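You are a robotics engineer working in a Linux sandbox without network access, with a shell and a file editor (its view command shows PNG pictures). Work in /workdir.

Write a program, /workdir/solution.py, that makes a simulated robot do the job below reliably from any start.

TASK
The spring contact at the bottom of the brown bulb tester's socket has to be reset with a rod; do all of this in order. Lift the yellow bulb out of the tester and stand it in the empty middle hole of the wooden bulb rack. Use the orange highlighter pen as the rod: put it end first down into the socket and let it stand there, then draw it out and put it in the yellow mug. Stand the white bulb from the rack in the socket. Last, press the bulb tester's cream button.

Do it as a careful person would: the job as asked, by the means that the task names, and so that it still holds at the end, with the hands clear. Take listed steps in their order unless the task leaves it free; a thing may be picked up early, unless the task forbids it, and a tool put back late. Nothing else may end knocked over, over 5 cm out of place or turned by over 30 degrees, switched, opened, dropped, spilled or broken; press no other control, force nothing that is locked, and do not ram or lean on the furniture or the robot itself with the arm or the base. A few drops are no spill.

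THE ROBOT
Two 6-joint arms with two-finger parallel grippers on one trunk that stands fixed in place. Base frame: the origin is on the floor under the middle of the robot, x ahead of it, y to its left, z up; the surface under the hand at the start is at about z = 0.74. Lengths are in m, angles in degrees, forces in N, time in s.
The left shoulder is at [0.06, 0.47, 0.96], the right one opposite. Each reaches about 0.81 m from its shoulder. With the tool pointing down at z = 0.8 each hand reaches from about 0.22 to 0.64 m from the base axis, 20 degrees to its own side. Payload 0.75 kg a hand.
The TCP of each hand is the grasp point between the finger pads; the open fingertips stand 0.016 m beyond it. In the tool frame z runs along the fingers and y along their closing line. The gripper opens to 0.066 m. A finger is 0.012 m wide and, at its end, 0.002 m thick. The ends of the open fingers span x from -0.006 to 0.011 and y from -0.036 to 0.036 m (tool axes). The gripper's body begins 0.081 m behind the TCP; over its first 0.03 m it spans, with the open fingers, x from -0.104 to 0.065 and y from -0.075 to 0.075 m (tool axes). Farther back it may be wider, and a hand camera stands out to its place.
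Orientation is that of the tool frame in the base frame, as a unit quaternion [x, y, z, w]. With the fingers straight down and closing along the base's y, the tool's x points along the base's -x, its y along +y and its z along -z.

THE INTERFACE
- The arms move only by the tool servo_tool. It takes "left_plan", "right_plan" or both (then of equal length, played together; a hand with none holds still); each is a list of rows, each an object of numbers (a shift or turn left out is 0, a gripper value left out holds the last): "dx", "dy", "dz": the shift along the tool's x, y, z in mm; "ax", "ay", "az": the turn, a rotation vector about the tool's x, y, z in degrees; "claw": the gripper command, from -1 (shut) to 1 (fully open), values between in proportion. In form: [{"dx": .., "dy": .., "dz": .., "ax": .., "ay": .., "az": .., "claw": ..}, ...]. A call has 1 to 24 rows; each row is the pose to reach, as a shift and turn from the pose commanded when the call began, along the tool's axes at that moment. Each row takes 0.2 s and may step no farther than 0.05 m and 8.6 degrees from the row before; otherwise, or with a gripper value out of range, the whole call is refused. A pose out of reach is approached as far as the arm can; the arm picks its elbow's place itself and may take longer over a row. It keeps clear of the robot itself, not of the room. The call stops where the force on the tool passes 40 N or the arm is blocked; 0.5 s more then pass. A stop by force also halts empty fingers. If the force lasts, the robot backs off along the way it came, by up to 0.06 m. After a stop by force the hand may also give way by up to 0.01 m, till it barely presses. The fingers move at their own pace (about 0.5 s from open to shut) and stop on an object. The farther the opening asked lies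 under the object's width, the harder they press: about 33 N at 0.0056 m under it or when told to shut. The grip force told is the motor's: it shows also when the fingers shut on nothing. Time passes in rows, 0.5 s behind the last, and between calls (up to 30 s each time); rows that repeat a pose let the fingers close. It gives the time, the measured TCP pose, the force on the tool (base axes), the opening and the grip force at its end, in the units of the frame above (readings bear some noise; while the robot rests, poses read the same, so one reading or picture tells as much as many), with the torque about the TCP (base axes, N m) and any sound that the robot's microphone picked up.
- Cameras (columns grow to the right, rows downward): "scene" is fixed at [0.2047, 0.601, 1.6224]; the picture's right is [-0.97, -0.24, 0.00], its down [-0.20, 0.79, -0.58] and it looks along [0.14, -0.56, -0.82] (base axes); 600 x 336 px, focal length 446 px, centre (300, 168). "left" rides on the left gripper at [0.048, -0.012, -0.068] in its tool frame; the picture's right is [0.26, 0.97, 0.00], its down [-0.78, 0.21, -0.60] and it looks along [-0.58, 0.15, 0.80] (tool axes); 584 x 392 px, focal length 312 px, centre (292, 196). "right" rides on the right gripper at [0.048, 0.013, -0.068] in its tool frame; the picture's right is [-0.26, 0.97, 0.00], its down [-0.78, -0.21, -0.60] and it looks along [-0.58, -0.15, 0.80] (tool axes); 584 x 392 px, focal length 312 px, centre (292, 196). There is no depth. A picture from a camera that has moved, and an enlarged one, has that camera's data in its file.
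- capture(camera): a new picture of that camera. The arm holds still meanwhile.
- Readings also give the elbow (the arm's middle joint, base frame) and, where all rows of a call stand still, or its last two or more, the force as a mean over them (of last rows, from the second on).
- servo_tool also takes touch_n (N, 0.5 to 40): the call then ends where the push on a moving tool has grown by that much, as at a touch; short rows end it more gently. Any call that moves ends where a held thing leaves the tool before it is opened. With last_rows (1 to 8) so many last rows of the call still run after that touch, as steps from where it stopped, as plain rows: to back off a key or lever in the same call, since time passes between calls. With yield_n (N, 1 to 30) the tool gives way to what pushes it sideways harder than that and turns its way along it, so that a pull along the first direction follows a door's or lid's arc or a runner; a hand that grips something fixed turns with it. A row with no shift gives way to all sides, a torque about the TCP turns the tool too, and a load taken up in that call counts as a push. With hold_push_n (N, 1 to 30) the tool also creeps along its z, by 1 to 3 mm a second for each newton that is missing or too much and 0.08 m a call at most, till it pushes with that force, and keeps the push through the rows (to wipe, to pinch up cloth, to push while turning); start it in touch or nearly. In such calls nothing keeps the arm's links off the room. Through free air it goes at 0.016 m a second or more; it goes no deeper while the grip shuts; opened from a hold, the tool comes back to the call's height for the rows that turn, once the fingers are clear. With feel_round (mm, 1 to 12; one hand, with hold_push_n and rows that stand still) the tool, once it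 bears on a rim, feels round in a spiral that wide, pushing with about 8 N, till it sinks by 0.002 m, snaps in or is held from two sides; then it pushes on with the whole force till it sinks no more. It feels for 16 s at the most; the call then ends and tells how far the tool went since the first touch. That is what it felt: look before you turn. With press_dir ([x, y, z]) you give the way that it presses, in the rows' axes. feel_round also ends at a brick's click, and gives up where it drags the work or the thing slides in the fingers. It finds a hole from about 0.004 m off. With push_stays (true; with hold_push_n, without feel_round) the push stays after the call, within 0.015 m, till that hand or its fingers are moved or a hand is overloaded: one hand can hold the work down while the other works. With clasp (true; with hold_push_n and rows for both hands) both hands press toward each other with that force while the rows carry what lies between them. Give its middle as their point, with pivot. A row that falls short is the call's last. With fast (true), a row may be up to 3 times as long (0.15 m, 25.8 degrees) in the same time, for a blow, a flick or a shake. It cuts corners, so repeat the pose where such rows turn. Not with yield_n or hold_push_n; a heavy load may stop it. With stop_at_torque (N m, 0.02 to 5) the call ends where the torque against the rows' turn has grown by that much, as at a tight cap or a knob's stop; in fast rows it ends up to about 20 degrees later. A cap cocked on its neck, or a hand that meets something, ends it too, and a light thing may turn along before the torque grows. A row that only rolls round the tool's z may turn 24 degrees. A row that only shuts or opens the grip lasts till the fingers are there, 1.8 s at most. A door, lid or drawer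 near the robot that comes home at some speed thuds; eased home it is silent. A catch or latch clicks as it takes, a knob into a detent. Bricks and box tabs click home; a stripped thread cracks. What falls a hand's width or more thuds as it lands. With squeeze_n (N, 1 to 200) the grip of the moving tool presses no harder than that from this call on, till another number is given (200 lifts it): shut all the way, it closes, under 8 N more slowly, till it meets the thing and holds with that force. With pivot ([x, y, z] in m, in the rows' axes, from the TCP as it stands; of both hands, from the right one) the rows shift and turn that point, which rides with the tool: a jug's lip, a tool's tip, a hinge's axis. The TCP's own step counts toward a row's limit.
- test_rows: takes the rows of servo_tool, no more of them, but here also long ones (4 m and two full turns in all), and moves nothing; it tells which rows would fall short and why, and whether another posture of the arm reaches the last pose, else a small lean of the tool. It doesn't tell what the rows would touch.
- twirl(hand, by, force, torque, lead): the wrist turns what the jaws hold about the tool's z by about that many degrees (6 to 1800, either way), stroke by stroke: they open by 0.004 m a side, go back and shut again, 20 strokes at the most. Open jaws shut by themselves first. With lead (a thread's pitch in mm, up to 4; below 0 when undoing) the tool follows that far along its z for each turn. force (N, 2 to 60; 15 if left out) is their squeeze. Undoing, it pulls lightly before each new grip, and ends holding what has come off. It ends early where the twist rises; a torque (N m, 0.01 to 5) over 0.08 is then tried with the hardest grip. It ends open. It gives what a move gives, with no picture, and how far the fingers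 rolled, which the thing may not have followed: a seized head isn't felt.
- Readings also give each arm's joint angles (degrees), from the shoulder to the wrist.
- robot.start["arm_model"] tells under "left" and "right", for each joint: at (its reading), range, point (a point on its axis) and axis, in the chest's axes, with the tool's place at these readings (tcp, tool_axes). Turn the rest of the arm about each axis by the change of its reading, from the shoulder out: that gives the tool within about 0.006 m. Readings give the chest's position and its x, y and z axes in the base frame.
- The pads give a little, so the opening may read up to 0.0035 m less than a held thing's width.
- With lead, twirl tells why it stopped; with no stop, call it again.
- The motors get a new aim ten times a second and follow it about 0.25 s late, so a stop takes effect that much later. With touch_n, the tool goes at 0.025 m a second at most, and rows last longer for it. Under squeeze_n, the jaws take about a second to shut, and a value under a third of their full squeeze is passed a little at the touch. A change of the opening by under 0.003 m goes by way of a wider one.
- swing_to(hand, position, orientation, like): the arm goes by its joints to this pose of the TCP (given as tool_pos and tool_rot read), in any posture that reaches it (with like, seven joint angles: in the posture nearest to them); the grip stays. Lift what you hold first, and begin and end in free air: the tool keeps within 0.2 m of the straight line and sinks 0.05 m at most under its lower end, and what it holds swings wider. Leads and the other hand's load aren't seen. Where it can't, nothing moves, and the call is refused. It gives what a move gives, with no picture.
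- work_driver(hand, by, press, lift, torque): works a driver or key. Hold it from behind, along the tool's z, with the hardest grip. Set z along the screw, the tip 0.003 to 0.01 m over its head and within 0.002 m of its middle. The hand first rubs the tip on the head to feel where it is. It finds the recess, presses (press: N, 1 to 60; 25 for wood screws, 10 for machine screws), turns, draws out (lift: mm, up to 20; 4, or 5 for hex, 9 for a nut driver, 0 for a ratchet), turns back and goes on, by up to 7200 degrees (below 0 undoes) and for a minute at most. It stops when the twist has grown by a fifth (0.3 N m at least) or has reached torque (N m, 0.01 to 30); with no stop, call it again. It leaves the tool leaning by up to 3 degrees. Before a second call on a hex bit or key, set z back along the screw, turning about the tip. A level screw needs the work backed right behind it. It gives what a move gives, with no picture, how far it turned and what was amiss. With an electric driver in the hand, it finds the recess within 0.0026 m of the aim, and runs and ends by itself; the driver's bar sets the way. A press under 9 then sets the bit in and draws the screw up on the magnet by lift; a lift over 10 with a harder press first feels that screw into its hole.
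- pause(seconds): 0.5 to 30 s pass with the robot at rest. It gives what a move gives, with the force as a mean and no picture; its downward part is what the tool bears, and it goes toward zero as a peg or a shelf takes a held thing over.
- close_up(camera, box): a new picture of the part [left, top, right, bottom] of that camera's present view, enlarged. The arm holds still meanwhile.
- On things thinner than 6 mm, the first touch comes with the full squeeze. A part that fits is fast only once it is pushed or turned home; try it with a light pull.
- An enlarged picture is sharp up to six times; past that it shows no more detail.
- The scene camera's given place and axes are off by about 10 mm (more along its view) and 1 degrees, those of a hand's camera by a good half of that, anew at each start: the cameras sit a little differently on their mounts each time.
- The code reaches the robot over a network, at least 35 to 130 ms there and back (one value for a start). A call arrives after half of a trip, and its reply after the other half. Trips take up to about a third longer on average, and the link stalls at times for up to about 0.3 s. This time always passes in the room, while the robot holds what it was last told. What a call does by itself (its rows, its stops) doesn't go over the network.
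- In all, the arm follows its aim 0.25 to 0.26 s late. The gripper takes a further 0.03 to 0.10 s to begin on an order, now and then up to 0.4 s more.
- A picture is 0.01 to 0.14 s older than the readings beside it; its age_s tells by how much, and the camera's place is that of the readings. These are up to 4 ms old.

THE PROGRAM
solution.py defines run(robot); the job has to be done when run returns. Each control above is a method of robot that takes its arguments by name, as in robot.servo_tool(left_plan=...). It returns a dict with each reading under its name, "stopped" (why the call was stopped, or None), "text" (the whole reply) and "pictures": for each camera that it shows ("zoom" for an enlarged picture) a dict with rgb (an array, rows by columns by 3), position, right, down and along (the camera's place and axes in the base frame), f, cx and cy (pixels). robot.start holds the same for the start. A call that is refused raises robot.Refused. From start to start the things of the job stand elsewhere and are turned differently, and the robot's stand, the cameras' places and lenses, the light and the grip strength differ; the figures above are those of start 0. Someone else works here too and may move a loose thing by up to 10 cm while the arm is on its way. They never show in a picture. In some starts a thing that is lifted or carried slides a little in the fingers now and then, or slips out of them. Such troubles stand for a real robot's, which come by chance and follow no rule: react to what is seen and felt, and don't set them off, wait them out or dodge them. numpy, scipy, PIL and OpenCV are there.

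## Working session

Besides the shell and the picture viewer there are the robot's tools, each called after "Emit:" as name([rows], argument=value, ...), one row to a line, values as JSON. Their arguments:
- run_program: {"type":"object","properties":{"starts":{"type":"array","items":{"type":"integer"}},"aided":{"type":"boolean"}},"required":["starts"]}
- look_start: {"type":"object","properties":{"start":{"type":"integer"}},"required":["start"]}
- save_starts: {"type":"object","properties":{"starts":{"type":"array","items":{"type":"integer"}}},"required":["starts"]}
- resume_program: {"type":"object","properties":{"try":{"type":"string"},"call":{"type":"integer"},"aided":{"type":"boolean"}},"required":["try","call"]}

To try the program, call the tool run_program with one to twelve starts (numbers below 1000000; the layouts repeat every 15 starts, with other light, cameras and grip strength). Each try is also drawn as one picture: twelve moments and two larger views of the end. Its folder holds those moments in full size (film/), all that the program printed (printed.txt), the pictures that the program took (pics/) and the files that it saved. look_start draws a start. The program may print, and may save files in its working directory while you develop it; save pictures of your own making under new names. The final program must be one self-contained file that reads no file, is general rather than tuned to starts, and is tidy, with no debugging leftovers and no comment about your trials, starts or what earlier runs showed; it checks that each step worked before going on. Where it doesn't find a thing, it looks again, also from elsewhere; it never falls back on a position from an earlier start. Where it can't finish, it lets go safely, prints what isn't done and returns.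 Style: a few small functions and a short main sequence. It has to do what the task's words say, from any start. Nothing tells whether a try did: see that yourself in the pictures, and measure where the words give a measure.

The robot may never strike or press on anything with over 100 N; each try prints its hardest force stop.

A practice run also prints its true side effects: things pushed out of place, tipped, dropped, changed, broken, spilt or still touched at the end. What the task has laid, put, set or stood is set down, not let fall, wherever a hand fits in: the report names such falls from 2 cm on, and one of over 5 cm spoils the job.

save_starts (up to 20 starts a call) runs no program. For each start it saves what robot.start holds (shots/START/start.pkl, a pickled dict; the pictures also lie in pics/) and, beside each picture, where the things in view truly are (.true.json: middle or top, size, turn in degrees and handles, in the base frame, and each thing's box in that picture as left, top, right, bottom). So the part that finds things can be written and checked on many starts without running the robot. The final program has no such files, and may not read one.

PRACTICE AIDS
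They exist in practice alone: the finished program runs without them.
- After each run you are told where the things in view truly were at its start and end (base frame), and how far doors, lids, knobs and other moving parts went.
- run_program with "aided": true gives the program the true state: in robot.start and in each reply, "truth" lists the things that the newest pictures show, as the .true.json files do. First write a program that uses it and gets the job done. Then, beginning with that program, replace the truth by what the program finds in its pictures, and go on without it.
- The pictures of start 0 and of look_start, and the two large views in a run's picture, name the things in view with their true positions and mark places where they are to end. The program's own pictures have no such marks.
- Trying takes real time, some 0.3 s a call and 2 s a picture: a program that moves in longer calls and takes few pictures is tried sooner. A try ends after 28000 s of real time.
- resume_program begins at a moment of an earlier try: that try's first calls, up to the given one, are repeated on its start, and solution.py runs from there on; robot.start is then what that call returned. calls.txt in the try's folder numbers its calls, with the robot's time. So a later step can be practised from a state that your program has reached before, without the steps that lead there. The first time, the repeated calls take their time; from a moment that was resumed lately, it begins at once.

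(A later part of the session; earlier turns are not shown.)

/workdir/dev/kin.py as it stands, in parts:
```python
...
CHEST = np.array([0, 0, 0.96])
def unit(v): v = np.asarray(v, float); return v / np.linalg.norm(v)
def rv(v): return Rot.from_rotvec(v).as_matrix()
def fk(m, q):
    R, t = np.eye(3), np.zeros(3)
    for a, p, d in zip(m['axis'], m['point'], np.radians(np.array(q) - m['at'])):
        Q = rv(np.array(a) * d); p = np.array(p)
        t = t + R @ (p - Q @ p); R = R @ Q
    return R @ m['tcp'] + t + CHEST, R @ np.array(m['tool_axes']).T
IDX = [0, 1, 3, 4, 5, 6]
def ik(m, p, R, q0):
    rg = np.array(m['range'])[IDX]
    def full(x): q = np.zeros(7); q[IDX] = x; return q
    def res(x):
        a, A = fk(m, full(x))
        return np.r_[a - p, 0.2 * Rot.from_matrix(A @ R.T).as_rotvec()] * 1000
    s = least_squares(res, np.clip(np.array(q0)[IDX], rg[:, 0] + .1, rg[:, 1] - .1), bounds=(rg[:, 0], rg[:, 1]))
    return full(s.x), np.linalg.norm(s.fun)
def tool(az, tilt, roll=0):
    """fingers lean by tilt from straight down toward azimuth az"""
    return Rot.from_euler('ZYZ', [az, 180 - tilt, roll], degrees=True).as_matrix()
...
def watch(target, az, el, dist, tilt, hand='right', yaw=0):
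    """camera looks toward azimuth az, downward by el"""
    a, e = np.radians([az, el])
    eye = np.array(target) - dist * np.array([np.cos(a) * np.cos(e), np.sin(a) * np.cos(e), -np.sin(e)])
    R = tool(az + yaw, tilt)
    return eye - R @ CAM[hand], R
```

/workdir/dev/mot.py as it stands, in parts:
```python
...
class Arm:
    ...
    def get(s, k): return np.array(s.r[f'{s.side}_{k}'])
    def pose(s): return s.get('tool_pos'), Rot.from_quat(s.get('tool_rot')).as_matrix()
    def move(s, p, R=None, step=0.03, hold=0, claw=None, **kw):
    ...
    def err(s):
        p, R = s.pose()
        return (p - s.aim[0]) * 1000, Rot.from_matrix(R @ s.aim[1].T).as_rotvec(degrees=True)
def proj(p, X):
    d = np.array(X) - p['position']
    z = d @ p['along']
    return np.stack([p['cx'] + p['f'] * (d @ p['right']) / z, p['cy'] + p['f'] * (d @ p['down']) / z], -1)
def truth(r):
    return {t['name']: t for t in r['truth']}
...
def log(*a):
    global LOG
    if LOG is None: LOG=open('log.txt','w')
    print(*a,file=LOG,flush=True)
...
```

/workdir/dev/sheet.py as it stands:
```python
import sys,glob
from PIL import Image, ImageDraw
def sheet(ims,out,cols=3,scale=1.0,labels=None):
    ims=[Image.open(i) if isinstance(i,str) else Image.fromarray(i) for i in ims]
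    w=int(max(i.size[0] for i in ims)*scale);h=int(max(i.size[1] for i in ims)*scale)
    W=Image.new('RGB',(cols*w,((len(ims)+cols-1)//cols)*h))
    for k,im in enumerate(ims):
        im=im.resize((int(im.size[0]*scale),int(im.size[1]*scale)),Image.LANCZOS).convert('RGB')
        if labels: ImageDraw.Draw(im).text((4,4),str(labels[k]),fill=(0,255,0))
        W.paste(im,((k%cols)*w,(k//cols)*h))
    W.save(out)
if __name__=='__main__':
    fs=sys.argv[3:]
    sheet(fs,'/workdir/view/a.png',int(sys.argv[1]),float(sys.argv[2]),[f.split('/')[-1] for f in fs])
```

```bash
cd /workdir; python3 -c "import matplotlib; print(matplotlib.__version__)"; sed -n '1,3p;19,24p' runs/004_start1/log.txt; cat > dev/t4.py <<'E'
import re,numpy as np
J=None
for l in open('/workdir/runs/004_start1/log.txt'):
    if l.startswith('joint'): J=[0,1,1,2,3,4][int(l.split()[1])]; print('\n',l.strip()); continue
    if J is None: continue
    v=[float(x) for x in re.findall(r'-?\d+\.?\d*',l)]
    print(f'{v[0]:.2f}>{v[1+J]:.2f}',end=' ')
E
python3 dev/t4.py; grep -A20 'joint 1' runs/004_start1/log.txt
```

```text
t: 3.5
left_tool_pos: [0.6597, 0.2707, 0.9757]
left_tool_rot: [0.161, 0.927, -0.06, 0.333]
chest axes: [[1.0, 0.0, 0.0], [0.0, 1.0, 0.0], [0.0, 0.0, 1.0]]
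[-0.3  0.7 -4.3] [-0.0663  0.4929  0.2109]
[-0.6  1.4 -4.2] [0.1657 0.3425 0.1887]
joint 0
18.08 [17.97 35.23 74.51  2.3  30.7  -3.4 ] [659.3 271.3 915.4] [ 3.1 -1.4  5.2]
18.12 [17.98 35.25 74.53  2.3  30.73 -3.4 ] [659.1 271.3 915.1] [ 1.6 -0.7  5.2]

 joint 0
18.08>17.97 18.12>17.98 18.16>17.98 18.20>17.98 18.24>17.98 18.28>18.03 18.32>18.10 18.36>18.19 18.32>18.20 18.28>18.20 18.24>18.19 18.20>18.20 18.16>18.19 18.12>18.19 18.08>18.18 18.04>18.10 18.00>18.10 17.96>18.09 17.92>18.09 17.88>18.01 17.92>18.00 17.96>17.99 18.00>17.99 18.04>17.98 18.08>17.98 18.12>17.99 18.16>17.98 18.20>17.99 18.24>18.00 18.28>18.07 
 joint 1
35.13>35.69 35.28>35.70 35.43>35.85 35.58>35.86 35.73>36.08 35.88>36.09 36.03>36.31 36.18>36.58 36.03>36.61 35.88>36.61 35.73>36.63 35.58>36.62 35.43>36.62 35.28>36.61 35.13>36.60 34.98>36.61 34.83>36.58 34.68>36.57 34.53>36.55 34.38>36.55 34.23>36.52 34.08>36.49 33.93>36.49 33.78>36.46 33.63>36.22 33.48>36.04 33.33>35.95 33.18>35.91 33.33>35.90 33.48>35.89 33.63>35.86 33.78>35.83 33.93>35.82 34.08>35.82 34.23>35.79 34.38>35.76 34.53>35.77 34.68>35.77 34.83>35.76 34.98>35.75 35.13>35.75 35.28>35.76 35.43>35.83 35.58>35.96 35.73>36.06 35.88>36.19 
 joint 3
74.29>74.71 74.39>74.71 74.49>74.75 74.59>74.78 74.69>74.77 74.79>74.78 74.89>75.12 74.99>75.15 74.89>75.12 74.79>75.08 74.69>75.08 74.59>75.00 74.49>75.04 74.39>74.84 74.29>74.74 74.19>74.41 74.09>74.18 73.99>74.18 73.89>74.19 73.79>74.14 73.69>73.98 73.59>73.91 73.49>73.85 73.39>73.85 73.49>73.82 73.59>73.87 73.69>74.01 73.79>74.22 73.89>74.23 73.99>74.24 74.09>74.57 74.19>74.61 74.29>74.62 74.39>74.66 74.49>74.62 74.59>74.62 74.69>74.61 74.79>74.90 
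 joint 4
2.56>2.31 2.66>2.31 2.76>2.71 2.86>2.81 2.96>2.81 3.06>2.81 3.16>3.11 3.26>3.11 3.16>3.11 3.06>3.11 2.96>3.11 2.86>3.11 2.76>3.21 2.66>2.61 2.56>2.61 2.46>2.41 2.36>2.29 2.26>2.29 2.16>2.29 2.06>2.00 2.16>1.99 2.26>1.99 2.36>2.20 2.46>2.29 2.56>2.31 2.66>2.31 2.76>2.61 2.86>2.61 2.96>2.81 3.06>2.81 
 joint 5
31.00>31.37 31.10>31.30 31.20>31.30 31.30>31.80 31.40>31.79 31.50>31.60 31.60>31.62 31.70>31.92 31.60>31.99 31.50>31.89 31.40>31.71 31.30>31.71 31.20>31.71 31.10>31.70 31.00>31.70 30.90>31.12 30.80>31.12 30.70>31.12 30.60>31.12 30.50>30.82 30.60>30.62 30.70>30.50 30.80>31.00 30.90>30.92 31.00>30.89 31.10>30.89 31.20>30.90 31.30>31.68 31.40>31.71 31.50>31.71 joint 1
35.13 [18.07 35.69 74.54  2.5  31.03 -3.7 ] [657.5 270.3 909.5] [-3.8  1.3  2.3]
35.28 [18.08 35.7  74.55  2.5  30.83 -3.8 ] [657.9 270.1 909.7] [ 4.1 -0.3  4.7]
35.43 [18.12 35.85 74.56  2.5  30.88 -3.8 ] [657.5 269.8 907.8] [-9.3  2.7  1.4]
35.58 [18.12 35.86 74.57  2.5  30.89 -3.8 ] [657.4 269.8 907.6] [-3.7  2.2  3.7]
35.73 [18.13 36.08 74.53  2.51 30.96 -3.7 ] [657.2 269.7 905.4] [-10.2   2.9   0.9]
35.88 [18.13 36.09 74.53  2.51 30.96 -3.7 ] [657.2 269.7 905.2] [-4.3  0.9  3.8]
36.03 [18.12 36.31 74.55  2.5  30.97 -3.8 ] [656.9 269.9 902.7] [-6.8  2.8  2. ]
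36.18 [18.15 36.58 74.54  2.51 30.97 -3.8 ] [656.6 269.7 899.8] [-9.   3.7  2.3]
36.03 [18.16 36.61 74.5   2.51 31.   -3.7 ] [656.6 269.6 899.7] [-10.5   3.6   0.9]
35.88 [18.16 36.61 74.52  2.49 31.01 -3.7 ] [656.5 269.7 899.5] [-11.2   3.8   1.2]
35.73 [18.14 36.63 74.49  2.49 31.39 -3.7 ] [655.7 270.1 898.7] [-12.5   4.3  -1. ]
35.58 [18.16 36.62 74.49  2.29 30.89 -3.7 ] [657.1 269.9 899.9] [ 3.2 -1.1  1.3]
35.43 [18.16 36.62 74.49  2.49 31.09 -3.7 ] [656.4 269.7 899.4] [-6.9  2.1 -1.6]
35.28 [18.18 36.61 74.49  2.4  31.39 -3.7 ] [655.6 269.8 898.9] [-1.9  1.1 -0.1]
35.13 [18.21 36.6  74.5   2.1  31.2  -3.4 ] [656.1 269.9 899.3] [-0.9  1.2 -1.4]
34.98 [18.22 36.61 74.47  2.1  31.38 -3.4 ] [655.8 269.9 899.1] [-4.6  2.3 -3.5]
34.83 [18.22 36.58 74.45  2.5  31.33 -3.4 ] [655.7 269.1 899.6] [ 2.8 -1.1 -1. ]
34.68 [18.23 36.57 74.46  2.6  31.25 -3.6 ] [655.8 268.8 899.9] [ 7.  -1.9 -0.4]
34.53 [18.2  36.55 74.45  2.5  31.14 -3.5 ] [656.3 269.2 900.4] [ 3.7  0.2 -5.2]
34.38 [18.21 36.55 74.43  2.5  31.33 -3.5 ] [655.9 269.2 900.2] [ 2.  -0.3 -4.2]Traceback (most recent call last):
  File "<string>", line 1, in <module>
    import matplotlib; print(matplotlib.__version__)
    ^^^^^^^^^^^^^^^^^
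ModuleNotFoundError: No module named 'matplotlib'
```

```bash
cd /workdir; cat > dev/t5.py <<'E'
import sys; sys.path.insert(0,'/workdir/dev')
from mot import *
for s in (4,6):
  D=pickle.load(open(f'/workdir/runs/003_start{s}/data.pkl','rb'))
  rows=[]
  for d in D['data']:
    if d['side']!='left': continue
    p=d['pic'];P,R=d['pose']; a,A=fk(D['model']['left'],d['q'])
    rows.append(np.r_[R.T@(p['position']-P)*1000,R.T@p['along']*57.3,(a-P)*1000,Rot.from_matrix(A.T@R).as_rotvec(degrees=True),A.T@p['along']*57.3])
  print(np.mean(rows,0).round(2));print(np.std(rows,0).round(2))
E
python3 dev/t5.py
cat > solution.py <<'E'
import sys; sys.path.insert(0,'/workdir/dev')
from mot import *
def run(robot):
    L, Rr = Arm(robot,'left'), Arm(robot,'right')
    T = truth(robot.start)
    S=np.array(T['bulb tester socket']['top'])+[0,0,.035]; C=np.array(T['bulb rack middle cup']['top'])+[0,0,.03]
    data=[]
    def go(A,p,R):
        q,e=ik(A.model,p,R,A.get('joint angles'))
        if e>.1 or q[3]<20: log('skip',p,q); return False
        A.move(p,R,hold=1); return True
    def shot(A,n,Xs=()):
        r=robot.capture(camera=A.side); p=r['pictures'][A.side]
        log(n,*A.err(),A.get('joint angles'))
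        z=[]
        for X in Xs:
            u,v=proj(p,X); h=312*.085/np.linalg.norm(X-p['position'])
            try: z.append(robot.close_up(camera=A.side,box=[int(max(0,u-h)),int(max(0,v-h)),int(min(584,u+h)),int(min(392,v+h))])['pictures']['zoom'])
            except robot.Refused as e: log(e)
        data.append(dict(side=A.side,name=n,pic=p,zoom=z,q=A.get('joint angles'),pose=A.pose(),aim=A.aim))
    shot(L,'start');shot(Rr,'start')
    L.move(np.array([.35,.38,1.05]))
    for P,az,tilt,roll in [([.3,0,1.1],0,0,0),([.35,.1,1.1],40,10,0),([.45,-.1,1.1],80,5,0),([.3,-.15,1.0],20,10,0),([.35,-.05,1.05],30,30,50),([.35,-.05,1.05],30,30,-50)]:
        if go(Rr,np.array(P),tool(az,tilt,roll)): shot(Rr,f'O{az}')
    for X,az,el,dist,tilt in [(S,15,24,.42,40),(S,75,24,.42,40),(S,45,24,.42,40),(S,15,24,.42,40),(C,0,30,.36,35),(C,55,30,.36,35),(C,0,30,.36,35)]:
        if go(Rr,*watch(X,az,el,dist,tilt,yaw=10)): shot(Rr,f'R{az}',[X+[0,0,.02]])
    Rr.move(np.array([.3,-.3,1.05]),tool(0,0))
    for P,az,tilt,roll in [([.3,.1,1.1],0,0,0),([.3,.15,1.1],-40,5,0),([.45,.25,1.1],-80,5,0),([.35,.1,1.1],30,5,0),([.4,.2,1.08],-30,30,50),([.4,.2,1.08],-30,30,-50),([.55,.22,.98],-30,25,0),([.6,.2,.98],-30,35,0),([.42,.1,.97],-45,25,0),([.4,.0,.95],-20,25,0),([.4,.15,.95],-60,10,0),([.3,.1,.95],-60,0,0)]:
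        if go(L,np.array(P),tool(az,tilt,roll)): shot(L,f'L{az}')
    L.move(np.array([.55,.2,1.05]),tool(-30,40,80),hold=2); shot(L,'roll80')
    for P,az,tilt,roll in [([.6,.15,1.08],-30,50,165),([.6,.05,1.08],-35,50,165),([.5,.1,1.08],-45,50,165)]:
        if go(L,np.array(P),tool(az,tilt,roll)): shot(L,f'T{az}')
    pickle.dump(dict(data=data,T=T,model=robot.start['arm_model'],scene=robot.start['pictures']['scene']),open('data.pkl','wb'))
    Rr.move(np.array([.75,-.3,1.1]),tool(0,0)); log(Rr.r['text'],{k:v for k,v in Rr.r.items() if k not in('text','truth')})
E
```

```text
[ 47.9  -12.65 -68.94 -33.08   8.75  45.96  -0.1   -0.03  -0.1   -0.01   0.02   0.02 -33.07   8.75  45.97]
[0.41 0.34 0.11 0.06 0.04 0.05 0.27 0.23 0.39 0.05 0.05 0.06 0.06 0.04 0.04]
[ 47.4  -12.27 -68.53 -33.07   8.73  45.97   0.06   0.1    0.04   0.02  -0.01   0.03 -33.08   8.7   45.97]
[1.2  0.52 0.35 0.05 0.06 0.04 0.24 0.29 0.3  0.06 0.05 0.07 0.05 0.09 0.05]
```

Emit:
run_program(starts=[2,5,9], aided=true)

```text
start 2: the program ran to its end; ended at 72 s after 62 calls; force stops 0; side effects: none; picture: runs/005_start2/film.png
truly, at the start (base frame, m): yellow light bulb middle [0.68, 0.15, 0.849], turned -90.0 degrees; bulb rack middle cup top [0.5, -0.05, 0.75], turned -90.0 degrees; highlighter middle [0.332, 0.061, 0.748], turned 155.0 degrees; bulb tester socket top [0.68, 0.15, 0.795], turned -90.0 degrees; mug middle [0.298, 0.221, 0.787], turned -56.0 degrees; white light bulb middle [0.5, 0.025, 0.804], turned -90.0 degrees; bulb tester test button middle [0.62, 0.11, 0.793], slid to -0.0 (shut 0.0, open 0.003); blue light bulb middle [0.5, -0.125, 0.804], turned -90.0 degrees; D battery middle [0.485, 0.225, 0.759], turned -90.0 degrees; rechargeable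 AA battery middle [0.475, 0.295, 0.751], turned -90.0 degrees; battery tester test button middle [0.487, 0.372, 0.771], slid to -0.0 (shut 0.0, open 0.003); teal nine volt battery middle [0.485, 0.145, 0.752], turned -90.0 degrees; rechargeable AA battery middle [0.498, 0.295, 0.751], turned -90.0 degrees; battery tray middle [0.51, 0.215, 0.75], turned -90.0 degrees; C battery middle [0.535, 0.225, 0.756], turned -90.0 degrees; rechargeable AA battery middle [0.521, 0.295, 0.751], turned -90.0 degrees
truly, at the end (base frame, m): yellow light bulb middle [0.68, 0.15, 0.849], turned -90.0 degrees; bulb rack middle cup top [0.5, -0.05, 0.75], turned -90.0 degrees; highlighter middle [0.332, 0.061, 0.748], turned 155.0 degrees; bulb tester socket top [0.68, 0.15, 0.795], turned -90.0 degrees; mug middle [0.298, 0.221, 0.787], turned -56.0 degrees; white light bulb middle [0.5, 0.025, 0.804], turned -90.0 degrees; bulb tester test button middle [0.62, 0.11, 0.793], slid to -0.0 (shut 0.0, open 0.003); tape rewinder lid middle [0.654, -0.09, 0.811], turned to -0.0 degrees (shut 0.0, open 100.0); blue light bulb middle [0.5, -0.125, 0.804], turned -90.0 degrees; video tape middle [0.505, -0.395, 0.777], turned -93.0 degrees; bulk tape eraser middle [0.65, -0.355, 0.776], turned -90.0 degrees; bulb tester middle [0.66, 0.15, 0.778], turned -90.0 degrees; bulk tape eraser erase button middle [0.572, -0.435, 0.778], slid to -0.0 (shut 0.0, open 0.003); tape rewinder middle [0.655, -0.09, 0.774], turned -90.0 degrees; AA battery middle [0.542, 0.145, 0.751], turned -90.0 degrees; AA battery middle [0.52, 0.145, 0.751], turned -90.0 degrees
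truly, parts that move: bulb tester test button slides from 0 (shut) to 3 (open) mm: -0 at the start, -0 to -0 on the way, -0 at the end; battery tester test button slides from 0 (shut) to 3 (open) mm: -0 at the start, -0 to -0 on the way, -0 at the end; battery tester plus contact slides from 0 (shut) to 1 (open) mm: -0 at the start, -0 to -0 on the way, -0 at the end; battery tester sliding contact slides from 0 (shut) to 20 (open) mm: 0 at the start, 0 to 0 on the way, 0 at the end; tape rewinder lid turns from 0 (shut) to 100 (open) degrees: -0 at the start, -0 to -0 on the way, -0 at the end; smoke alarm battery door turns from 0 (shut) to 100 (open) degrees: -0 at the start, -0 to -0 on the way, -0 at the end; battery charger start button slides from 0 (shut) to 3 (open) mm: -0 at the start, -0 to -0 on the way, -0 at the end; battery charger lid turns from 0 (shut) to 100 (open) degrees: -0 at the start, -0 to -0 on the way, -0 at the end

start 5: the program ran to its end; ended at 67 s after 59 calls; force stops 0; side effects: none; picture: runs/005_start5/film.png
truly, at the start (base frame, m): yellow light bulb middle [0.68, 0.2, 0.849], turned -90.0 degrees; bulb rack middle cup top [0.5, 0.0, 0.75], turned -90.0 degrees; highlighter middle [0.306, 0.024, 0.748], turned -142.0 degrees; bulb tester socket top [0.68, 0.2, 0.795], turned -90.0 degrees; mug middle [0.312, 0.22, 0.787], turned 95.0 degrees; white light bulb middle [0.5, 0.075, 0.804], turned -90.0 degrees; bulb tester test button middle [0.62, 0.16, 0.793], slid to -0.0 (shut 0.0, open 0.003); blue light bulb middle [0.5, -0.075, 0.804], turned -90.0 degrees; bulb rack middle [0.5, 0.0, 0.753], turned -90.0 degrees; D battery middle [0.485, 0.275, 0.759], turned -90.0 degrees; rechargeable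 AA battery middle [0.475, 0.345, 0.751], turned -90.0 degrees; teal nine volt battery middle [0.485, 0.195, 0.752], turned -90.0 degrees; battery tester test button middle [0.487, 0.422, 0.771], slid to -0.0 (shut 0.0, open 0.003); rechargeable AA battery middle [0.498, 0.345, 0.751], turned -90.0 degrees; battery tray middle [0.51, 0.265, 0.75], turned -90.0 degrees; C battery middle [0.535, 0.275, 0.756], turned -90.0 degrees
truly, at the end (base frame, m): yellow light bulb middle [0.68, 0.2, 0.849], turned -90.0 degrees; bulb rack middle cup top [0.5, 0.0, 0.75], turned -90.0 degrees; highlighter middle [0.306, 0.024, 0.748], turned -142.0 degrees; bulb tester socket top [0.68, 0.2, 0.795], turned -90.0 degrees; mug middle [0.312, 0.22, 0.787], turned 95.0 degrees; white light bulb middle [0.5, 0.075, 0.804], turned -90.0 degrees; bulb tester test button middle [0.62, 0.16, 0.793], slid to -0.0 (shut 0.0, open 0.003); tape rewinder lid middle [0.654, -0.04, 0.811], turned to -0.0 degrees (shut 0.0, open 100.0); blue light bulb middle [0.5, -0.075, 0.804], turned -90.0 degrees; video tape middle [0.505, -0.345, 0.777], turned -93.0 degrees; bulk tape eraser erase button middle [0.572, -0.385, 0.778], slid to -0.0 (shut 0.0, open 0.003); bulk tape eraser middle [0.65, -0.305, 0.776], turned -90.0 degrees; tape rewinder middle [0.655, -0.04, 0.774], turned -90.0 degrees; video tape middle [0.505, -0.345, 0.752], turned -88.0 degrees; bulb rack middle [0.5, 0.0, 0.753], turned -90.0 degrees; bulb tester middle [0.66, 0.2, 0.778], turned -90.0 degrees
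truly, parts that move: bulb tester test button slides from 0 (shut) to 3 (open) mm: -0 at the start, -0 to -0 on the way, -0 at the end; battery tester test button slides from 0 (shut) to 3 (open) mm: -0 at the start, -0 to -0 on the way, -0 at the end; battery tester plus contact slides from 0 (shut) to 1 (open) mm: -0 at the start, -0 to -0 on the way, -0 at the end; battery tester sliding contact slides from 0 (shut) to 20 (open) mm: 0 at the start, 0 to 0 on the way, 0 at the end; tape rewinder lid turns from 0 (shut) to 100 (open) degrees: -0 at the start, -0 to -0 on the way, -0 at the end; smoke alarm battery door turns from 0 (shut) to 100 (open) degrees: -0 at the start, -0 to -0 on the way, -0 at the end; bulk tape eraser erase button slides from 0 (shut) to 3 (open) mm: -0 at the start, -0 to -0 on the way, -0 at the end; battery charger start button slides from 0 (shut) to 3 (open) mm: -0 at the start, -0 to -0 on the way, -0 at the end

start 9: the program ran to its end; ended at 76 s after 62 calls; force stops 0; side effects: none; picture: runs/005_start9/film.png
truly, at the start (base frame, m): yellow light bulb middle [0.68, 0.15, 0.849], turned -90.0 degrees; bulb rack middle cup top [0.5, -0.05, 0.75], turned -90.0 degrees; highlighter middle [0.284, 0.067, 0.748], turned -180.0 degrees; bulb tester socket top [0.68, 0.15, 0.795], turned -90.0 degrees; mug middle [0.331, 0.19, 0.787], turned 92.0 degrees; white light bulb middle [0.5, 0.025, 0.804], turned -90.0 degrees; bulb tester test button middle [0.62, 0.11, 0.793], slid to -0.0 (shut 0.0, open 0.003); D battery middle [0.485, 0.225, 0.759], turned -90.0 degrees; rechargeable AA battery middle [0.475, 0.295, 0.751], turned -90.0 degrees; teal nine volt battery middle [0.485, 0.145, 0.752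], turned -90.0 degrees; rechargeable AA battery middle [0.498, 0.295, 0.751], turned -90.0 degrees; blue light bulb middle [0.5, -0.125, 0.804], turned -90.0 degrees; battery tester test button middle [0.487, 0.372, 0.771], slid to -0.0 (shut 0.0, open 0.003); battery tray middle [0.51, 0.215, 0.75], turned -90.0 degrees; C battery middle [0.535, 0.225, 0.756], turned -90.0 degrees; rechargeable AA battery middle [0.521, 0.295, 0.751], turned -90.0 degrees
truly, at the end (base frame, m): yellow light bulb middle [0.68, 0.15, 0.849], turned -90.0 degrees; bulb rack middle cup top [0.5, -0.05, 0.75], turned -90.0 degrees; highlighter middle [0.284, 0.067, 0.748], turned -180.0 degrees; mug middle [0.331, 0.19, 0.787], turned 92.0 degrees; white light bulb middle [0.5, 0.025, 0.804], turned -90.0 degrees; bulb tester test button middle [0.62, 0.11, 0.793], slid to -0.0 (shut 0.0, open 0.003); tape rewinder lid middle [0.654, -0.09, 0.811], turned to -0.0 degrees (shut 0.0, open 100.0); blue light bulb middle [0.5, -0.125, 0.804], turned -90.0 degrees; video tape middle [0.505, -0.395, 0.777], turned -93.0 degrees; bulk tape eraser middle [0.65, -0.355, 0.776], turned -90.0 degrees; bulb tester middle [0.66, 0.15, 0.778], turned -90.0 degrees; bulk tape eraser erase button middle [0.572, -0.435, 0.778], slid to -0.0 (shut 0.0, open 0.003); tape rewinder middle [0.655, -0.09, 0.774], turned -90.0 degrees; AA battery middle [0.542, 0.145, 0.751], turned -90.0 degrees; AA battery middle [0.52, 0.145, 0.751], turned -90.0 degrees; video tape middle [0.505, -0.395, 0.752], turned -88.0 degrees
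truly, parts that move: bulb tester test button slides from 0 (shut) to 3 (open) mm: -0 at the start, -0 to -0 on the way, -0 at the end; battery tester test button slides from 0 (shut) to 3 (open) mm: -0 at the start, -0 to -0 on the way, -0 at the end; battery tester plus contact slides from 0 (shut) to 1 (open) mm: -0 at the start, -0 to -0 on the way, -0 at the end; battery tester sliding contact slides from 0 (shut) to 20 (open) mm: 0 at the start, 0 to 0 on the way, 0 at the end; computer tower disc tray slides from 0 (shut) to 140 (open) mm: 0 at the start, 0 to 0 on the way, 0 at the end; tape rewinder lid turns from 0 (shut) to 100 (open) degrees: -0 at the start, -0 to -0 on the way, -0 at the end; bulk tape eraser erase button slides from 0 (shut) to 3 (open) mm: -0 at the start, -0 to -0 on the way, -0 at the end; smoke alarm battery door turns from 0 (shut) to 100 (open) degrees: -0 at the start, -0 to -0 on the way, -0 at the end
```

```bash
cd /workdir; grep -c . runs/005*/log.txt; grep skip runs/005*/log.txt; tail -1 runs/005_start2/log.txt; python3 dev/sheet.py 3 1 $(ls runs/005_start2/pics/*zoom.png | sed -n '1,2p;5,6p')  $(ls runs/005_start9/pics/*zoom.png | sed -n '2p;6p')
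```

```text
runs/005_start2/log.txt:52
runs/005_start5/log.txt:52
runs/005_start9/log.txt:52
runs/005_start2/log.txt:skip [0.3 0.  1.1] [ 62.9324  45.4809   0.      11.2191   0.0481 120.2069  62.9203]
runs/005_start2/log.txt:skip [0.35 0.1  1.1 ] [64.3827 48.8756  0.     11.2176 -4.3772 97.8734 22.4639]
runs/005_start2/log.txt:skip [ 0.45 -0.1   1.1 ] [ 42.3307  45.4742   0.      11.2195   3.4703 116.7486 -35.902 ]
runs/005_start2/log.txt:skip [0.5  0.1  1.08] [  38.667    12.7582    0.       83.107     7.4452   34.579  -175.    ]
runs/005_start5/log.txt:skip [0.3 0.  1.1] [ 62.9476  45.4874   0.      11.2305   0.0485 120.2034  62.9225]
runs/005_start5/log.txt:skip [0.35 0.1  1.1 ] [64.3992 48.8838  0.     11.2326 -4.3803 97.8714 22.4636]
runs/005_start5/log.txt:skip [ 0.45 -0.1   1.1 ] [ 42.3464  45.4776   0.      11.2301   3.4696 116.7639 -35.8995]
runs/005_start5/log.txt:skip [ 0.6007 -0.0916  0.9796] [ 25.3483  62.3742   0.      11.2246  33.8291  83.8885 -56.3076]
runs/005_start5/log.txt:skip [0.5  0.1  1.08] [  38.6754   12.7568    0.       83.0911    7.4416   34.5795 -175.    ]
runs/005_start9/log.txt:skip [0.3 0.  1.1] [ 62.9414  45.493    0.      11.2255   0.0518 120.1992  62.9205]
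runs/005_start9/log.txt:skip [0.35 0.1  1.1 ] [64.3946 48.8881  0.     11.2242 -4.3757 97.8665 22.4628]
runs/005_start9/log.txt:skip [ 0.45 -0.1   1.1 ] [ 42.3454  45.4835   0.      11.2253   3.473  116.7563 -35.8997]
runs/005_start9/log.txt:skip [0.5  0.1  1.08] [  38.6624   12.7472    0.       83.1145    7.4432   34.5703 -175.    ]
chest axes: [[1.0, 0.0, 0.0], [0.0, 1.0, 0.0], [0.0, 0.0, 1.0]] {'stopped': None, 't': 71.7, 'left_tool_pos': [0.5988, 0.0512, 1.0807], 'left_tool_rot': [0.894, -0.156, 0.382, 0.178], 'left_wrist_force': [-21.0, 17.7, -8.7], 'left_wrist_torque': [-0.21, -0.25, -0.09], 'left_grip_width': 0.0659, 'left_grasp_force': 0.0, 'left_joint angles': [38.7, 39.0, 0.0, 40.7, -3.8, 50.7, -160.1], 'left_elbow': [0.2429, 0.323, 1.1561], 'right_tool_pos': [0.5458, -0.2979, 1.0766], 'right_tool_rot': [0.001, 1.0, 0.007, -0.003], 'right_wrist_force': [-15.2, -4.8, -5.5], 'right_wrist_torque': [0.03, -0.28, -0.1], 'right_grip_width': 0.0659, 'right_grasp_force': 0.1, 'right_joint angles': [19.2, 44.4, 0.0, 17.1, 1.0, 118.7, 19.7], 'right_elbow': [0.2982, -0.3869, 1.1331], 'right hand out of reach, approached as far as the arm can': 'row 9 (row 9: the arm is stretched; short by 0.007 m and 0.0 degrees)', "right joints allow a turn about the tool's z of": [150.0, -190.0], 'chest position': [-0.0001, 0.0, 0.9601], 'chest axes': [[1.0, 0.0, 0.0], [0.0, 1.0, 0.0], [0.0, 0.0, 1.0]], 'pictures': {}}
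```

View /workdir/view/a.png

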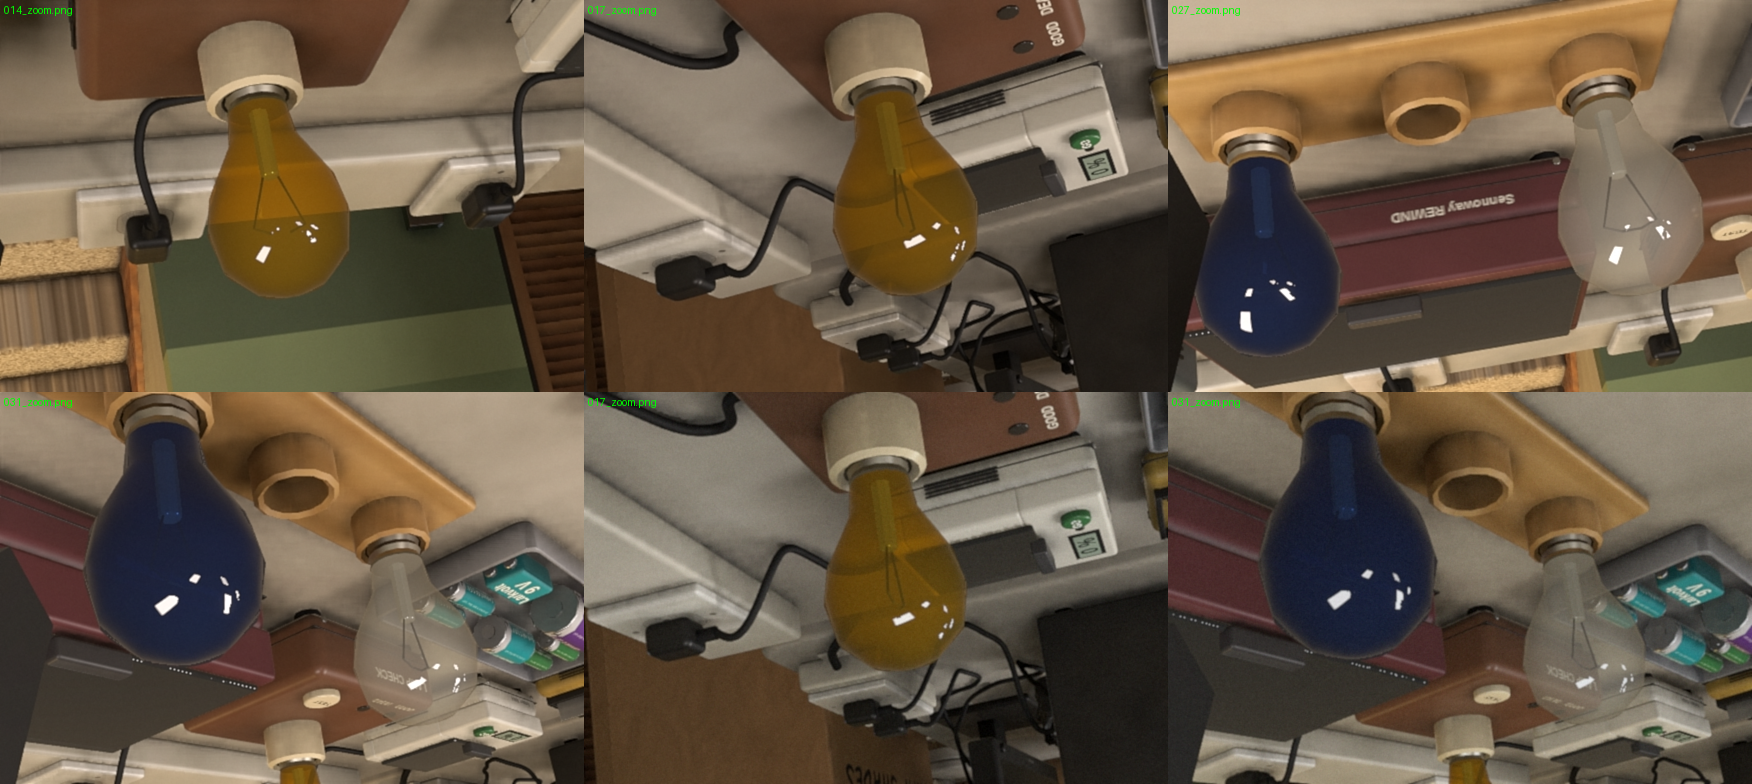

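```bash
cd /workdir; cat > dev/cal.py <<'E'
import sys; sys.path.insert(0,'/workdir/dev')
from mot import *
import cv2, time
def axes(p): return np.array([p['right'],p['down'],p['along']]).T
def screws(m,q):
    R, t = np.eye(3), CHEST.copy(); A=[];P=[]
    for a, p, d in zip(m['axis'], m['point'], np.radians(np.array(q) - m['at'])):
        Q = rv(np.array(a) * d); p = np.array(p)
        A.append(R@a);P.append(R@p+t)
        t = t + R @ (p - Q @ p); R = R @ Q
    return np.array(A)[IDX],np.array(P)[IDX]
def load(path):
    D=pickle.load(open(path,'rb')); data=D['data']
    sift=cv2.SIFT_create(contrastThreshold=0.02)
    masks={}
    for s in ('left','right'):
        mx=np.percentile([d['pic']['rgb'].max(2) for d in data if d['side']==s],85,axis=0)
        masks[s]=cv2.erode((mx>75).astype(np.uint8),np.ones((9,9)))
    F=[]
    for d in data:
        k,de=sift.detectAndCompute(cv2.cvtColor(d['pic']['rgb'],cv2.COLOR_RGB2GRAY),masks[d['side']])
        F.append((np.c_[(np.array([x.pt for x in k])+0.25-[292,196])/312,np.ones(len(k))],de))
    I=[];J=[];A=[];B=[]
    bf=cv2.BFMatcher()
    for i in range(len(data)):
        for j in range(i):
            m=[a for a,b in bf.knnMatch(F[i][1],F[j][1],k=2) if a.distance<0.7*b.distance]
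            if len(m)<15 or np.linalg.norm(data[i]['pic']['position']-data[j]['pic']['position'])<0.04: continue
            a=F[i][0][[x.queryIdx for x in m]];b=F[j][0][[x.trainIdx for x in m]]
            E,inl=cv2.findEssentialMat(a[:,:2],b[:,:2],np.eye(3),cv2.RANSAC,0.999,1/312)
            inl=inl.ravel()>0
            if inl.sum()>=12: I+=[i]*inl.sum();J+=[j]*inl.sum();A.append(a[inl]);B.append(b[inl])
    D['m']=np.array(I),np.array(J),np.vstack(A),np.vstack(B)
    prev={}
    for d in data:
        d['A'],d['P']=screws(D['model'][d['side']],d['q'])
        p,R=d['pose']; P=d['P']
        masses=[(0.9,(P[1]+P[2])/2,1),(0.9,(P[2]+P[4])/2,2),(0.9,(P[4]+p)/2,4)]
        d['tau']=np.array([sum(m*np.cross(c-P[k],[0,0,-9.8])@d['A'][k] for m,c,l in masses if k<=l) for k in range(6)])
        d['tau'][5]=np.cross(-.06*R[:,0],[0,0,-1.])@d['A'][5]
        d['dir']=np.tanh((d['q']-prev.get(d['side'],d['q']))[IDX]); prev[d['side']]=d['q']
    D['mount']={}
    for d in data[:2]: D['mount'][d['side']]=(d['pose'][1].T@(d['pic']['position']-d['pose'][0]),d['pose'][1].T@axes(d['pic']))
    return D
N=30
def poses(D,y):
    C=[];X=[]
    for d in D['data']:
        v=y[:N] if d['side']=='left' else y[N:]
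        dq=v[:6]+v[12:18]*d['tau']+v[18:24]*d['dir']
        p,R=d['pose']
        for k in range(5,-1,-1):
            Q=cv2.Rodrigues(d['A'][k]*dq[k])[0]; p=d['P'][k]+Q@(p-d['P'][k]); R=Q@R
        P=d['P']
        p=p+v[24]*unit(P[2]-P[1])+v[25]*unit(P[4]-P[2])+v[26:29]
        m,M=D['mount'][d['side']]
        C.append(p+R@(m+v[6:9])); X.append(R@cv2.Rodrigues(v[9:12])[0]@M)
    return np.array(C),np.array(X)
def epi(D,C,X):
    I,J,a,b=D['m']
    A=np.einsum('nij,nj->ni',X[I],a);B=np.einsum('nij,nj->ni',X[J],b);t=C[I]-C[J]
    na=np.cross(t,A);nb=np.cross(t,B)
    return 312*(na*B).sum(1)/np.sqrt((np.einsum('nij,ni->nj',X[J],na)[:,:2]**2).sum(1)+(np.einsum('nij,ni->nj',X[I],nb)[:,:2]**2).sum(1))
def solve(D,sag=0,back=0,link=0):
    sig=np.r_[[.01]*3,[.04]*3,[.005]*3,[.01]*3,sag*np.array([0,.002,.004,.02,.02,.1]),[back*.01]*6,[link*.003]*5,0]
    sig=np.r_[sig,sig]; on=sig>0
    def full(z): y=np.zeros(2*N); y[on]=z*sig[on]; return y
    def res(z): return np.r_[epi(D,*poses(D,full(z))),z*0.5]
    z=np.zeros(on.sum())
    for fs in (5,.5): s=least_squares(res,z,loss='cauchy',f_scale=fs,max_nfev=20); z=s.x
    return full(z),s.cost,np.median(np.abs(s.fun))
if __name__=='__main__':
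  for s in (2,5,9):
    D=load(f'/workdir/runs/005_start{s}/data.pkl'); print('start',s,len(D['m'][0]),np.bincount(np.r_[D['m'][0],D['m'][1]]))
    for o in ((0,0,0),(1,0,0),(0,1,0),(0,0,1),(1,1,1)):
        y,c,m=solve(D,*o); print(o,round(c,1),round(m,3)); D[o]=poses(D,y)
        if sum(o) in(0,3):
          for v in (y[:N],y[N:]): print('   q',np.degrees(v[:6]).round(1),'cam',(v[6:9]*1e3).round(1),np.degrees(v[9:12]).round(1),*(('sag',np.degrees(v[12:18]).round(2),'back',np.degrees(v[18:24]).round(2),(v[24:29]*1e3).round(1)) if sum(o) else ()))
    pickle.dump(D,open(f'/workdir/dev/cal{s}.pkl','wb'))
E
time python3 dev/cal.py
```

```text
start 2 3403 [280 180 228 491 335 451 145 275 455 309 180 345 294 319 152 173 242 232 372 334 150 294 183  53 151 109  74]
(0, 0, 0) 500.1 0.347
   q [-0.8 -0.4  0.7  0.7  0.5 -0.7] cam [ 1.3 -6.2  1.4] [ 0.8 -0.2 -0. ]
   q [ 0.6  0.1  0.1 -0.2 -1.4  0.7] cam [-11.6  -2.2   6.4] [-0.1  0.2  0.5]
(1, 0, 0) 479.6 0.316
(0, 1, 0) 480.5 0.301
(0, 0, 1) 497.0 0.34
(1, 1, 1) 464.2 0.274
   q [-0.6  0.1  0.3  0.6  0.5 -0.7] cam [ 1.2 -6.2 -1.6] [ 0.8 -0.2  0. ] sag [ 0.   -0.03  0.07 -0.39 -0.38  0.05] back [-0.05  0.03  0.01 -0.04  0.01 -0.01] [-0.8  1.6  0.9 -0.  -1.6]
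   q [ 0.4  0.5 -0.4 -0.2 -1.5  1.1] cam [-11.5  -2.6   7.4] [-0.1  0.2  0.1] sag [ 0.   -0.03  0.11  0.29  0.21 -0.29] back [-0.06  0.26  0.23  0.03 -0.01 -0.05] [-0.9  0.1 -0.9  0.   1.6]
start 5 4198 [380 309 222 475 217 328 193 322 233 137 211 456 419 285 284 389 567 514 411 278 474 397 195 302 249 149]
(0, 0, 0) 1160.4 0.529
   q [-0.2 -0.4 -0.2  1.2 -2.8 -3.6] cam [  6.1   0.3 -13.6] [0.5 0.6 0.1]
   q [ -0.9  -5.3   4.6   2.9  -3.2 -45.1] cam [-36.5  27.1  33.5] [ 1.3 -0.2 47.7]
(1, 0, 0) 1094.0 0.441
(0, 1, 0) 1034.8 0.444
(0, 0, 1) 1136.3 0.488
(1, 1, 1) 1002.6 0.401
   q [ 0.3  0.   0.1  1.2 -2.9 -3.4] cam [  7.2   0.3 -15.1] [0.5 0.5 0.2] sag [ 0.   -0.02 -0.13 -0.23 -0.12 -0.07] back [-0.01 -0.   -0.02  0.   -0.03 -0.01] [ 2.1 -0.1 -1.  -0.4 -4.8]
   q [ -1.2  -1.2  -2.5   2.6  -2.7 -21.7] cam [-11.4  18.8  24.2] [ 0.7 -0.3 24.8] sag [  0.    -0.16   1.11   0.62  -1.42 -11.32] back [ 0.47 -1.25 -0.72  0.63 -0.47  0.73] [ 0.4 -8.7  1.   0.4  1.9]
start 9 4314 [345 297 249 484 390 433 130 298 419 279 137 292 485 453 274 295 399 421 535 462 239 362 323 130 166 154 177]
(0, 0, 0) 811.5 0.387
   q [-0.8 -0.7  0.4  1.2 -0.1 -0.5] cam [-1.1 -0.2  6.1] [-0.2 -0.2 -0.3]
   q [ 0.  -0.7  0.3  1.2 -2.  -1.8] cam [-4.7  2.   4.7] [0.8 0.5 0.1]
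(1, 0, 0) 794.4 0.351
(0, 1, 0) 794.2 0.352
(0, 0, 1) 807.6 0.38
(1, 1, 1) 784.7 0.335
   q [-0.7 -0.2  0.3  1.2  0.1 -0.4] cam [-0.8  0.3  4.4] [-0.2 -0.2 -0.1] sag [ 0.   -0.01 -0.1   0.2  -0.1  -0.89] back [-0.01 -0.01  0.03  0.03  0.01 -0.  ] [ 1.3  0.8  0.1 -0.7  1.2]
   q [-0.2 -0.4 -1.   1.2 -1.9 -1.8] cam [-5.7  1.6  2.9] [0.8 0.7 0.2] sag [ 0.   -0.02  0.24 -0.04 -0.05  2.99] back [-0.01  0.06  0.08 -0.    0.02 -0.03] [-0.4 -3.  -0.1  0.7 -1.2]
real	1m27.690s
user	2m8.212s
sys	0m0.869s
```

```bash
cd /workdir; python3 - <<'E'
s=open('dev/cal.py').read()
s=s.replace("""    def res(z): return np.r_[epi(D,*poses(D,full(z))),z*0.5]
    z=np.zeros(on.sum())
    for fs in (5,.5): s=least_squares(res,z,loss='cauchy',f_scale=fs,max_nfev=20); z=s.x
    return full(z),s.cost,np.median(np.abs(s.fun))""","""    def res(z): return epi(D,*poses(D,full(z)))
    z=np.zeros(on.sum())
    for fs in (20,8,3,1.5,.7,.5,.5):
        r=res(z); Jm=np.array([(res(z+1e-3*e)-r)/1e-3 for e in np.eye(len(z))]).T; dz=0*z
        for _ in range(8):
            w=0.25/(1+((r+Jm@dz)/fs)**2)**2/max(1,fs)**2
            dz=-np.linalg.solve(Jm.T@(Jm*w[:,None])+np.eye(len(z)),Jm.T@(w*r)+z)
        z=z+dz
    r=res(z); D['r']=r
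    return full(z),(np.abs(r)<.7).mean()*100,np.median(np.abs(r))""")
s=s.replace("D=load(f'/workdir/runs/005_start{s}/data.pkl'); print('start',s,len(D['m'][0]),np.bincount(np.r_[D['m'][0],D['m'][1]]))","D=pickle.load(open(f'/workdir/dev/cal{s}.pkl','rb')); print('start',s)")
s=s.replace("    pickle.dump(D,","    I,J=D['m'][:2]; print([(d['name'],round(float(np.median(np.abs(D['r'][(I==i)|(J==i)]))),1)) for i,d in enumerate(D['data'])])\n    pickle.dump(D,")
open('dev/cal.py','w').write(s)
E
time python3 dev/cal.py
```

```text
start 2
(0, 0, 0) 75.7 0.357
   q [-0.6 -0.2  0.4  0.6  0.6 -0.6] cam [ 1.5 -6.3  1.1] [ 0.7 -0.2  0.1]
   q [ 0.5  0.1  0.2 -0.2 -1.4  1.1] cam [-10.5  -2.3   5.3] [-0.1  0.1  0.1]
(1, 0, 0) 78.2 0.322
(0, 1, 0) 77.6 0.314
(0, 0, 1) 76.1 0.348
(1, 1, 1) 79.0 0.286
   q [-0.3  0.1  0.1  0.6  0.5 -0.5] cam [ 1.4 -6.3 -1. ] [ 0.7 -0.2  0.1] sag [ 0.   -0.03  0.08 -0.39 -0.36 -0.65] back [-0.07  0.01  0.01 -0.03 -0.   -0.01] [ 0.1  1.3  0.9 -0.3  0.1]
   q [ 0.2  0.1  0.1 -0.2 -1.4  1.1] cam [-9.8 -2.4  4.2] [-0.1  0.   0.1] sag [ 0.   -0.03  0.07  0.36 -0.02 -0.25] back [-0.07  0.22  0.2   0.1  -0.02 -0.07] [-0.1 -0.6 -0.9  0.3 -0.1]
[('start', 0.4), ('start', 0.3), ('O20', 0.4), ('O30', 0.2), ('O30', 0.2), ('R15', 0.3), ('R75', 0.2), ('R45', 0.2), ('R15', 0.2), ('R0', 0.2), ('R55', 0.2), ('R0', 0.3), ('L0', 0.3), ('L-40', 0.3), ('L-80', 0.3), ('L30', 0.3), ('L-30', 0.3), ('L-30', 0.4), ('L-30', 0.3), ('L-30', 0.4), ('L-45', 0.3), ('L-20', 0.3), ('L-60', 0.4), ('L-60', 0.2), ('roll80', 0.4), ('T-30', 0.4), ('T-35', 0.4)]
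start 5
(0, 0, 0) 56.9 0.538
   q [-0.4 -0.3 -0.1  1.2 -2.9 -3.4] cam [  5.9   0.4 -13. ] [0.5 0.6 0.2]
   q [-1.1  0.  -0.1  2.7 -2.6  2.6] cam [-3.8 -3.2  6.2] [-0.1 -0.4  0.2]
(1, 0, 0) 57.6 0.524
(0, 1, 0) 57.7 0.512
(0, 0, 1) 58.5 0.509
(1, 1, 1) 60.7 0.47
   q [-0.2 -0.1 -0.1  1.2 -3.  -3.4] cam [  6.4   0.3 -13.5] [0.5 0.6 0.2] sag [ 0.   -0.02 -0.03 -0.06 -0.12  0.17] back [ 0.01  0.01 -0.01 -0.01 -0.03 -0.  ] [ 0.4 -0.3 -0.8  0.8  0.3]
   q [-0.7 -0.1  0.1  3.2 -2.9  3.1] cam [-3.1 -3.6  3.9] [ 0.4 -0.5  0.2] sag [ 0.   -0.15  0.13 -0.35  0.03  0.56] back [ 0.11 -0.56 -0.1   0.51 -0.44  0.12] [-1.4 -0.3  0.8 -0.8 -0.3]
[('start', 0.3), ('start', 1.9), ('O20', 1.4), ('O30', 0.5), ('O30', 1.7), ('R15', 0.6), ('R45', 1.2), ('R15', 0.7), ('R0', 0.4), ('R55', 0.8), ('R0', 1.4), ('L0', 0.3), ('L-40', 0.3), ('L-80', 0.2), ('L30', 0.3), ('L-30', 0.4), ('L-30', 0.3), ('L-30', 0.3), ('L-30', 0.3), ('L-45', 0.7), ('L-20', 0.4), ('L-60', 0.3), ('L-60', 0.5), ('roll80', 0.9), ('T-30', 0.4), ('T-35', 0.5)]
start 9
(0, 0, 0) 70.6 0.399
   q [-0.7 -0.5  0.2  1.3  0.  -0.2] cam [-1.2 -0.1  5.1] [-0.2 -0.2  0. ]
   q [-0.1 -0.4  0.2  1.3 -2.  -1.5] cam [-4.7  1.7  4.1] [ 0.8  0.6 -0.1]
(1, 0, 0) 71.1 0.366
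(0, 1, 0) 71.9 0.358
(0, 0, 1) 71.0 0.393
(1, 1, 1) 72.5 0.344
   q [-0.5 -0.1 -0.   1.2  0.1 -0.3] cam [-0.8  0.6  3.3] [-0.1 -0.1  0. ] sag [ 0.   -0.02 -0.04  0.11 -0.2  -0.65] back [-0.03 -0.02  0.03  0.04  0.01 -0.01] [0.3 0.1 0.6 0.1 0. ]
   q [-0.2 -0.3 -0.1  1.3 -1.9 -1.5] cam [-3.9  1.7  3.5] [ 0.8  0.5 -0.1] sag [ 0.   -0.03  0.03 -0.13  0.1   1.27] back [ 0.    0.07  0.06  0.02  0.03 -0.03] [ 0.1 -1.7 -0.6 -0.1 -0. ]
[('start', 0.3), ('start', 0.5), ('O20', 0.5), ('O30', 0.3), ('O30', 0.3), ('R15', 0.5), ('R75', 0.8), ('R45', 0.4), ('R15', 0.3), ('R0', 0.3), ('R55', 0.4), ('R0', 0.4), ('L0', 0.3), ('L-40', 0.3), ('L-80', 0.4), ('L30', 0.3), ('L-30', 0.3), ('L-30', 0.3), ('L-30', 0.3), ('L-30', 0.3), ('L-45', 0.3), ('L-20', 0.3), ('L-60', 0.3), ('L-60', 0.6), ('roll80', 0.5), ('T-30', 0.4), ('T-35', 0.5)]
real	0m11.937s
user	0m22.113s
sys	0m0.144s
```

```bash
cd /workdir; cat > dev/t6.py <<'E'
import sys; sys.path.insert(0,'/workdir/dev')
from mot import *
from sheet import sheet
import cv2
ims=[]
for s in (2,5):
    D=pickle.load(open(f'/workdir/dev/cal{s}.pkl','rb'))
    m=np.mean([d['pic']['rgb'] for d in D['data'] if d['side']=='left'],0)
    ims.append((255*np.clip(m/130,0,1)**.7).astype(np.uint8))
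sheet(ims,'/workdir/view/a.png',2,1.5)
E
python3 dev/t6.py
```

```text
(no output)
```

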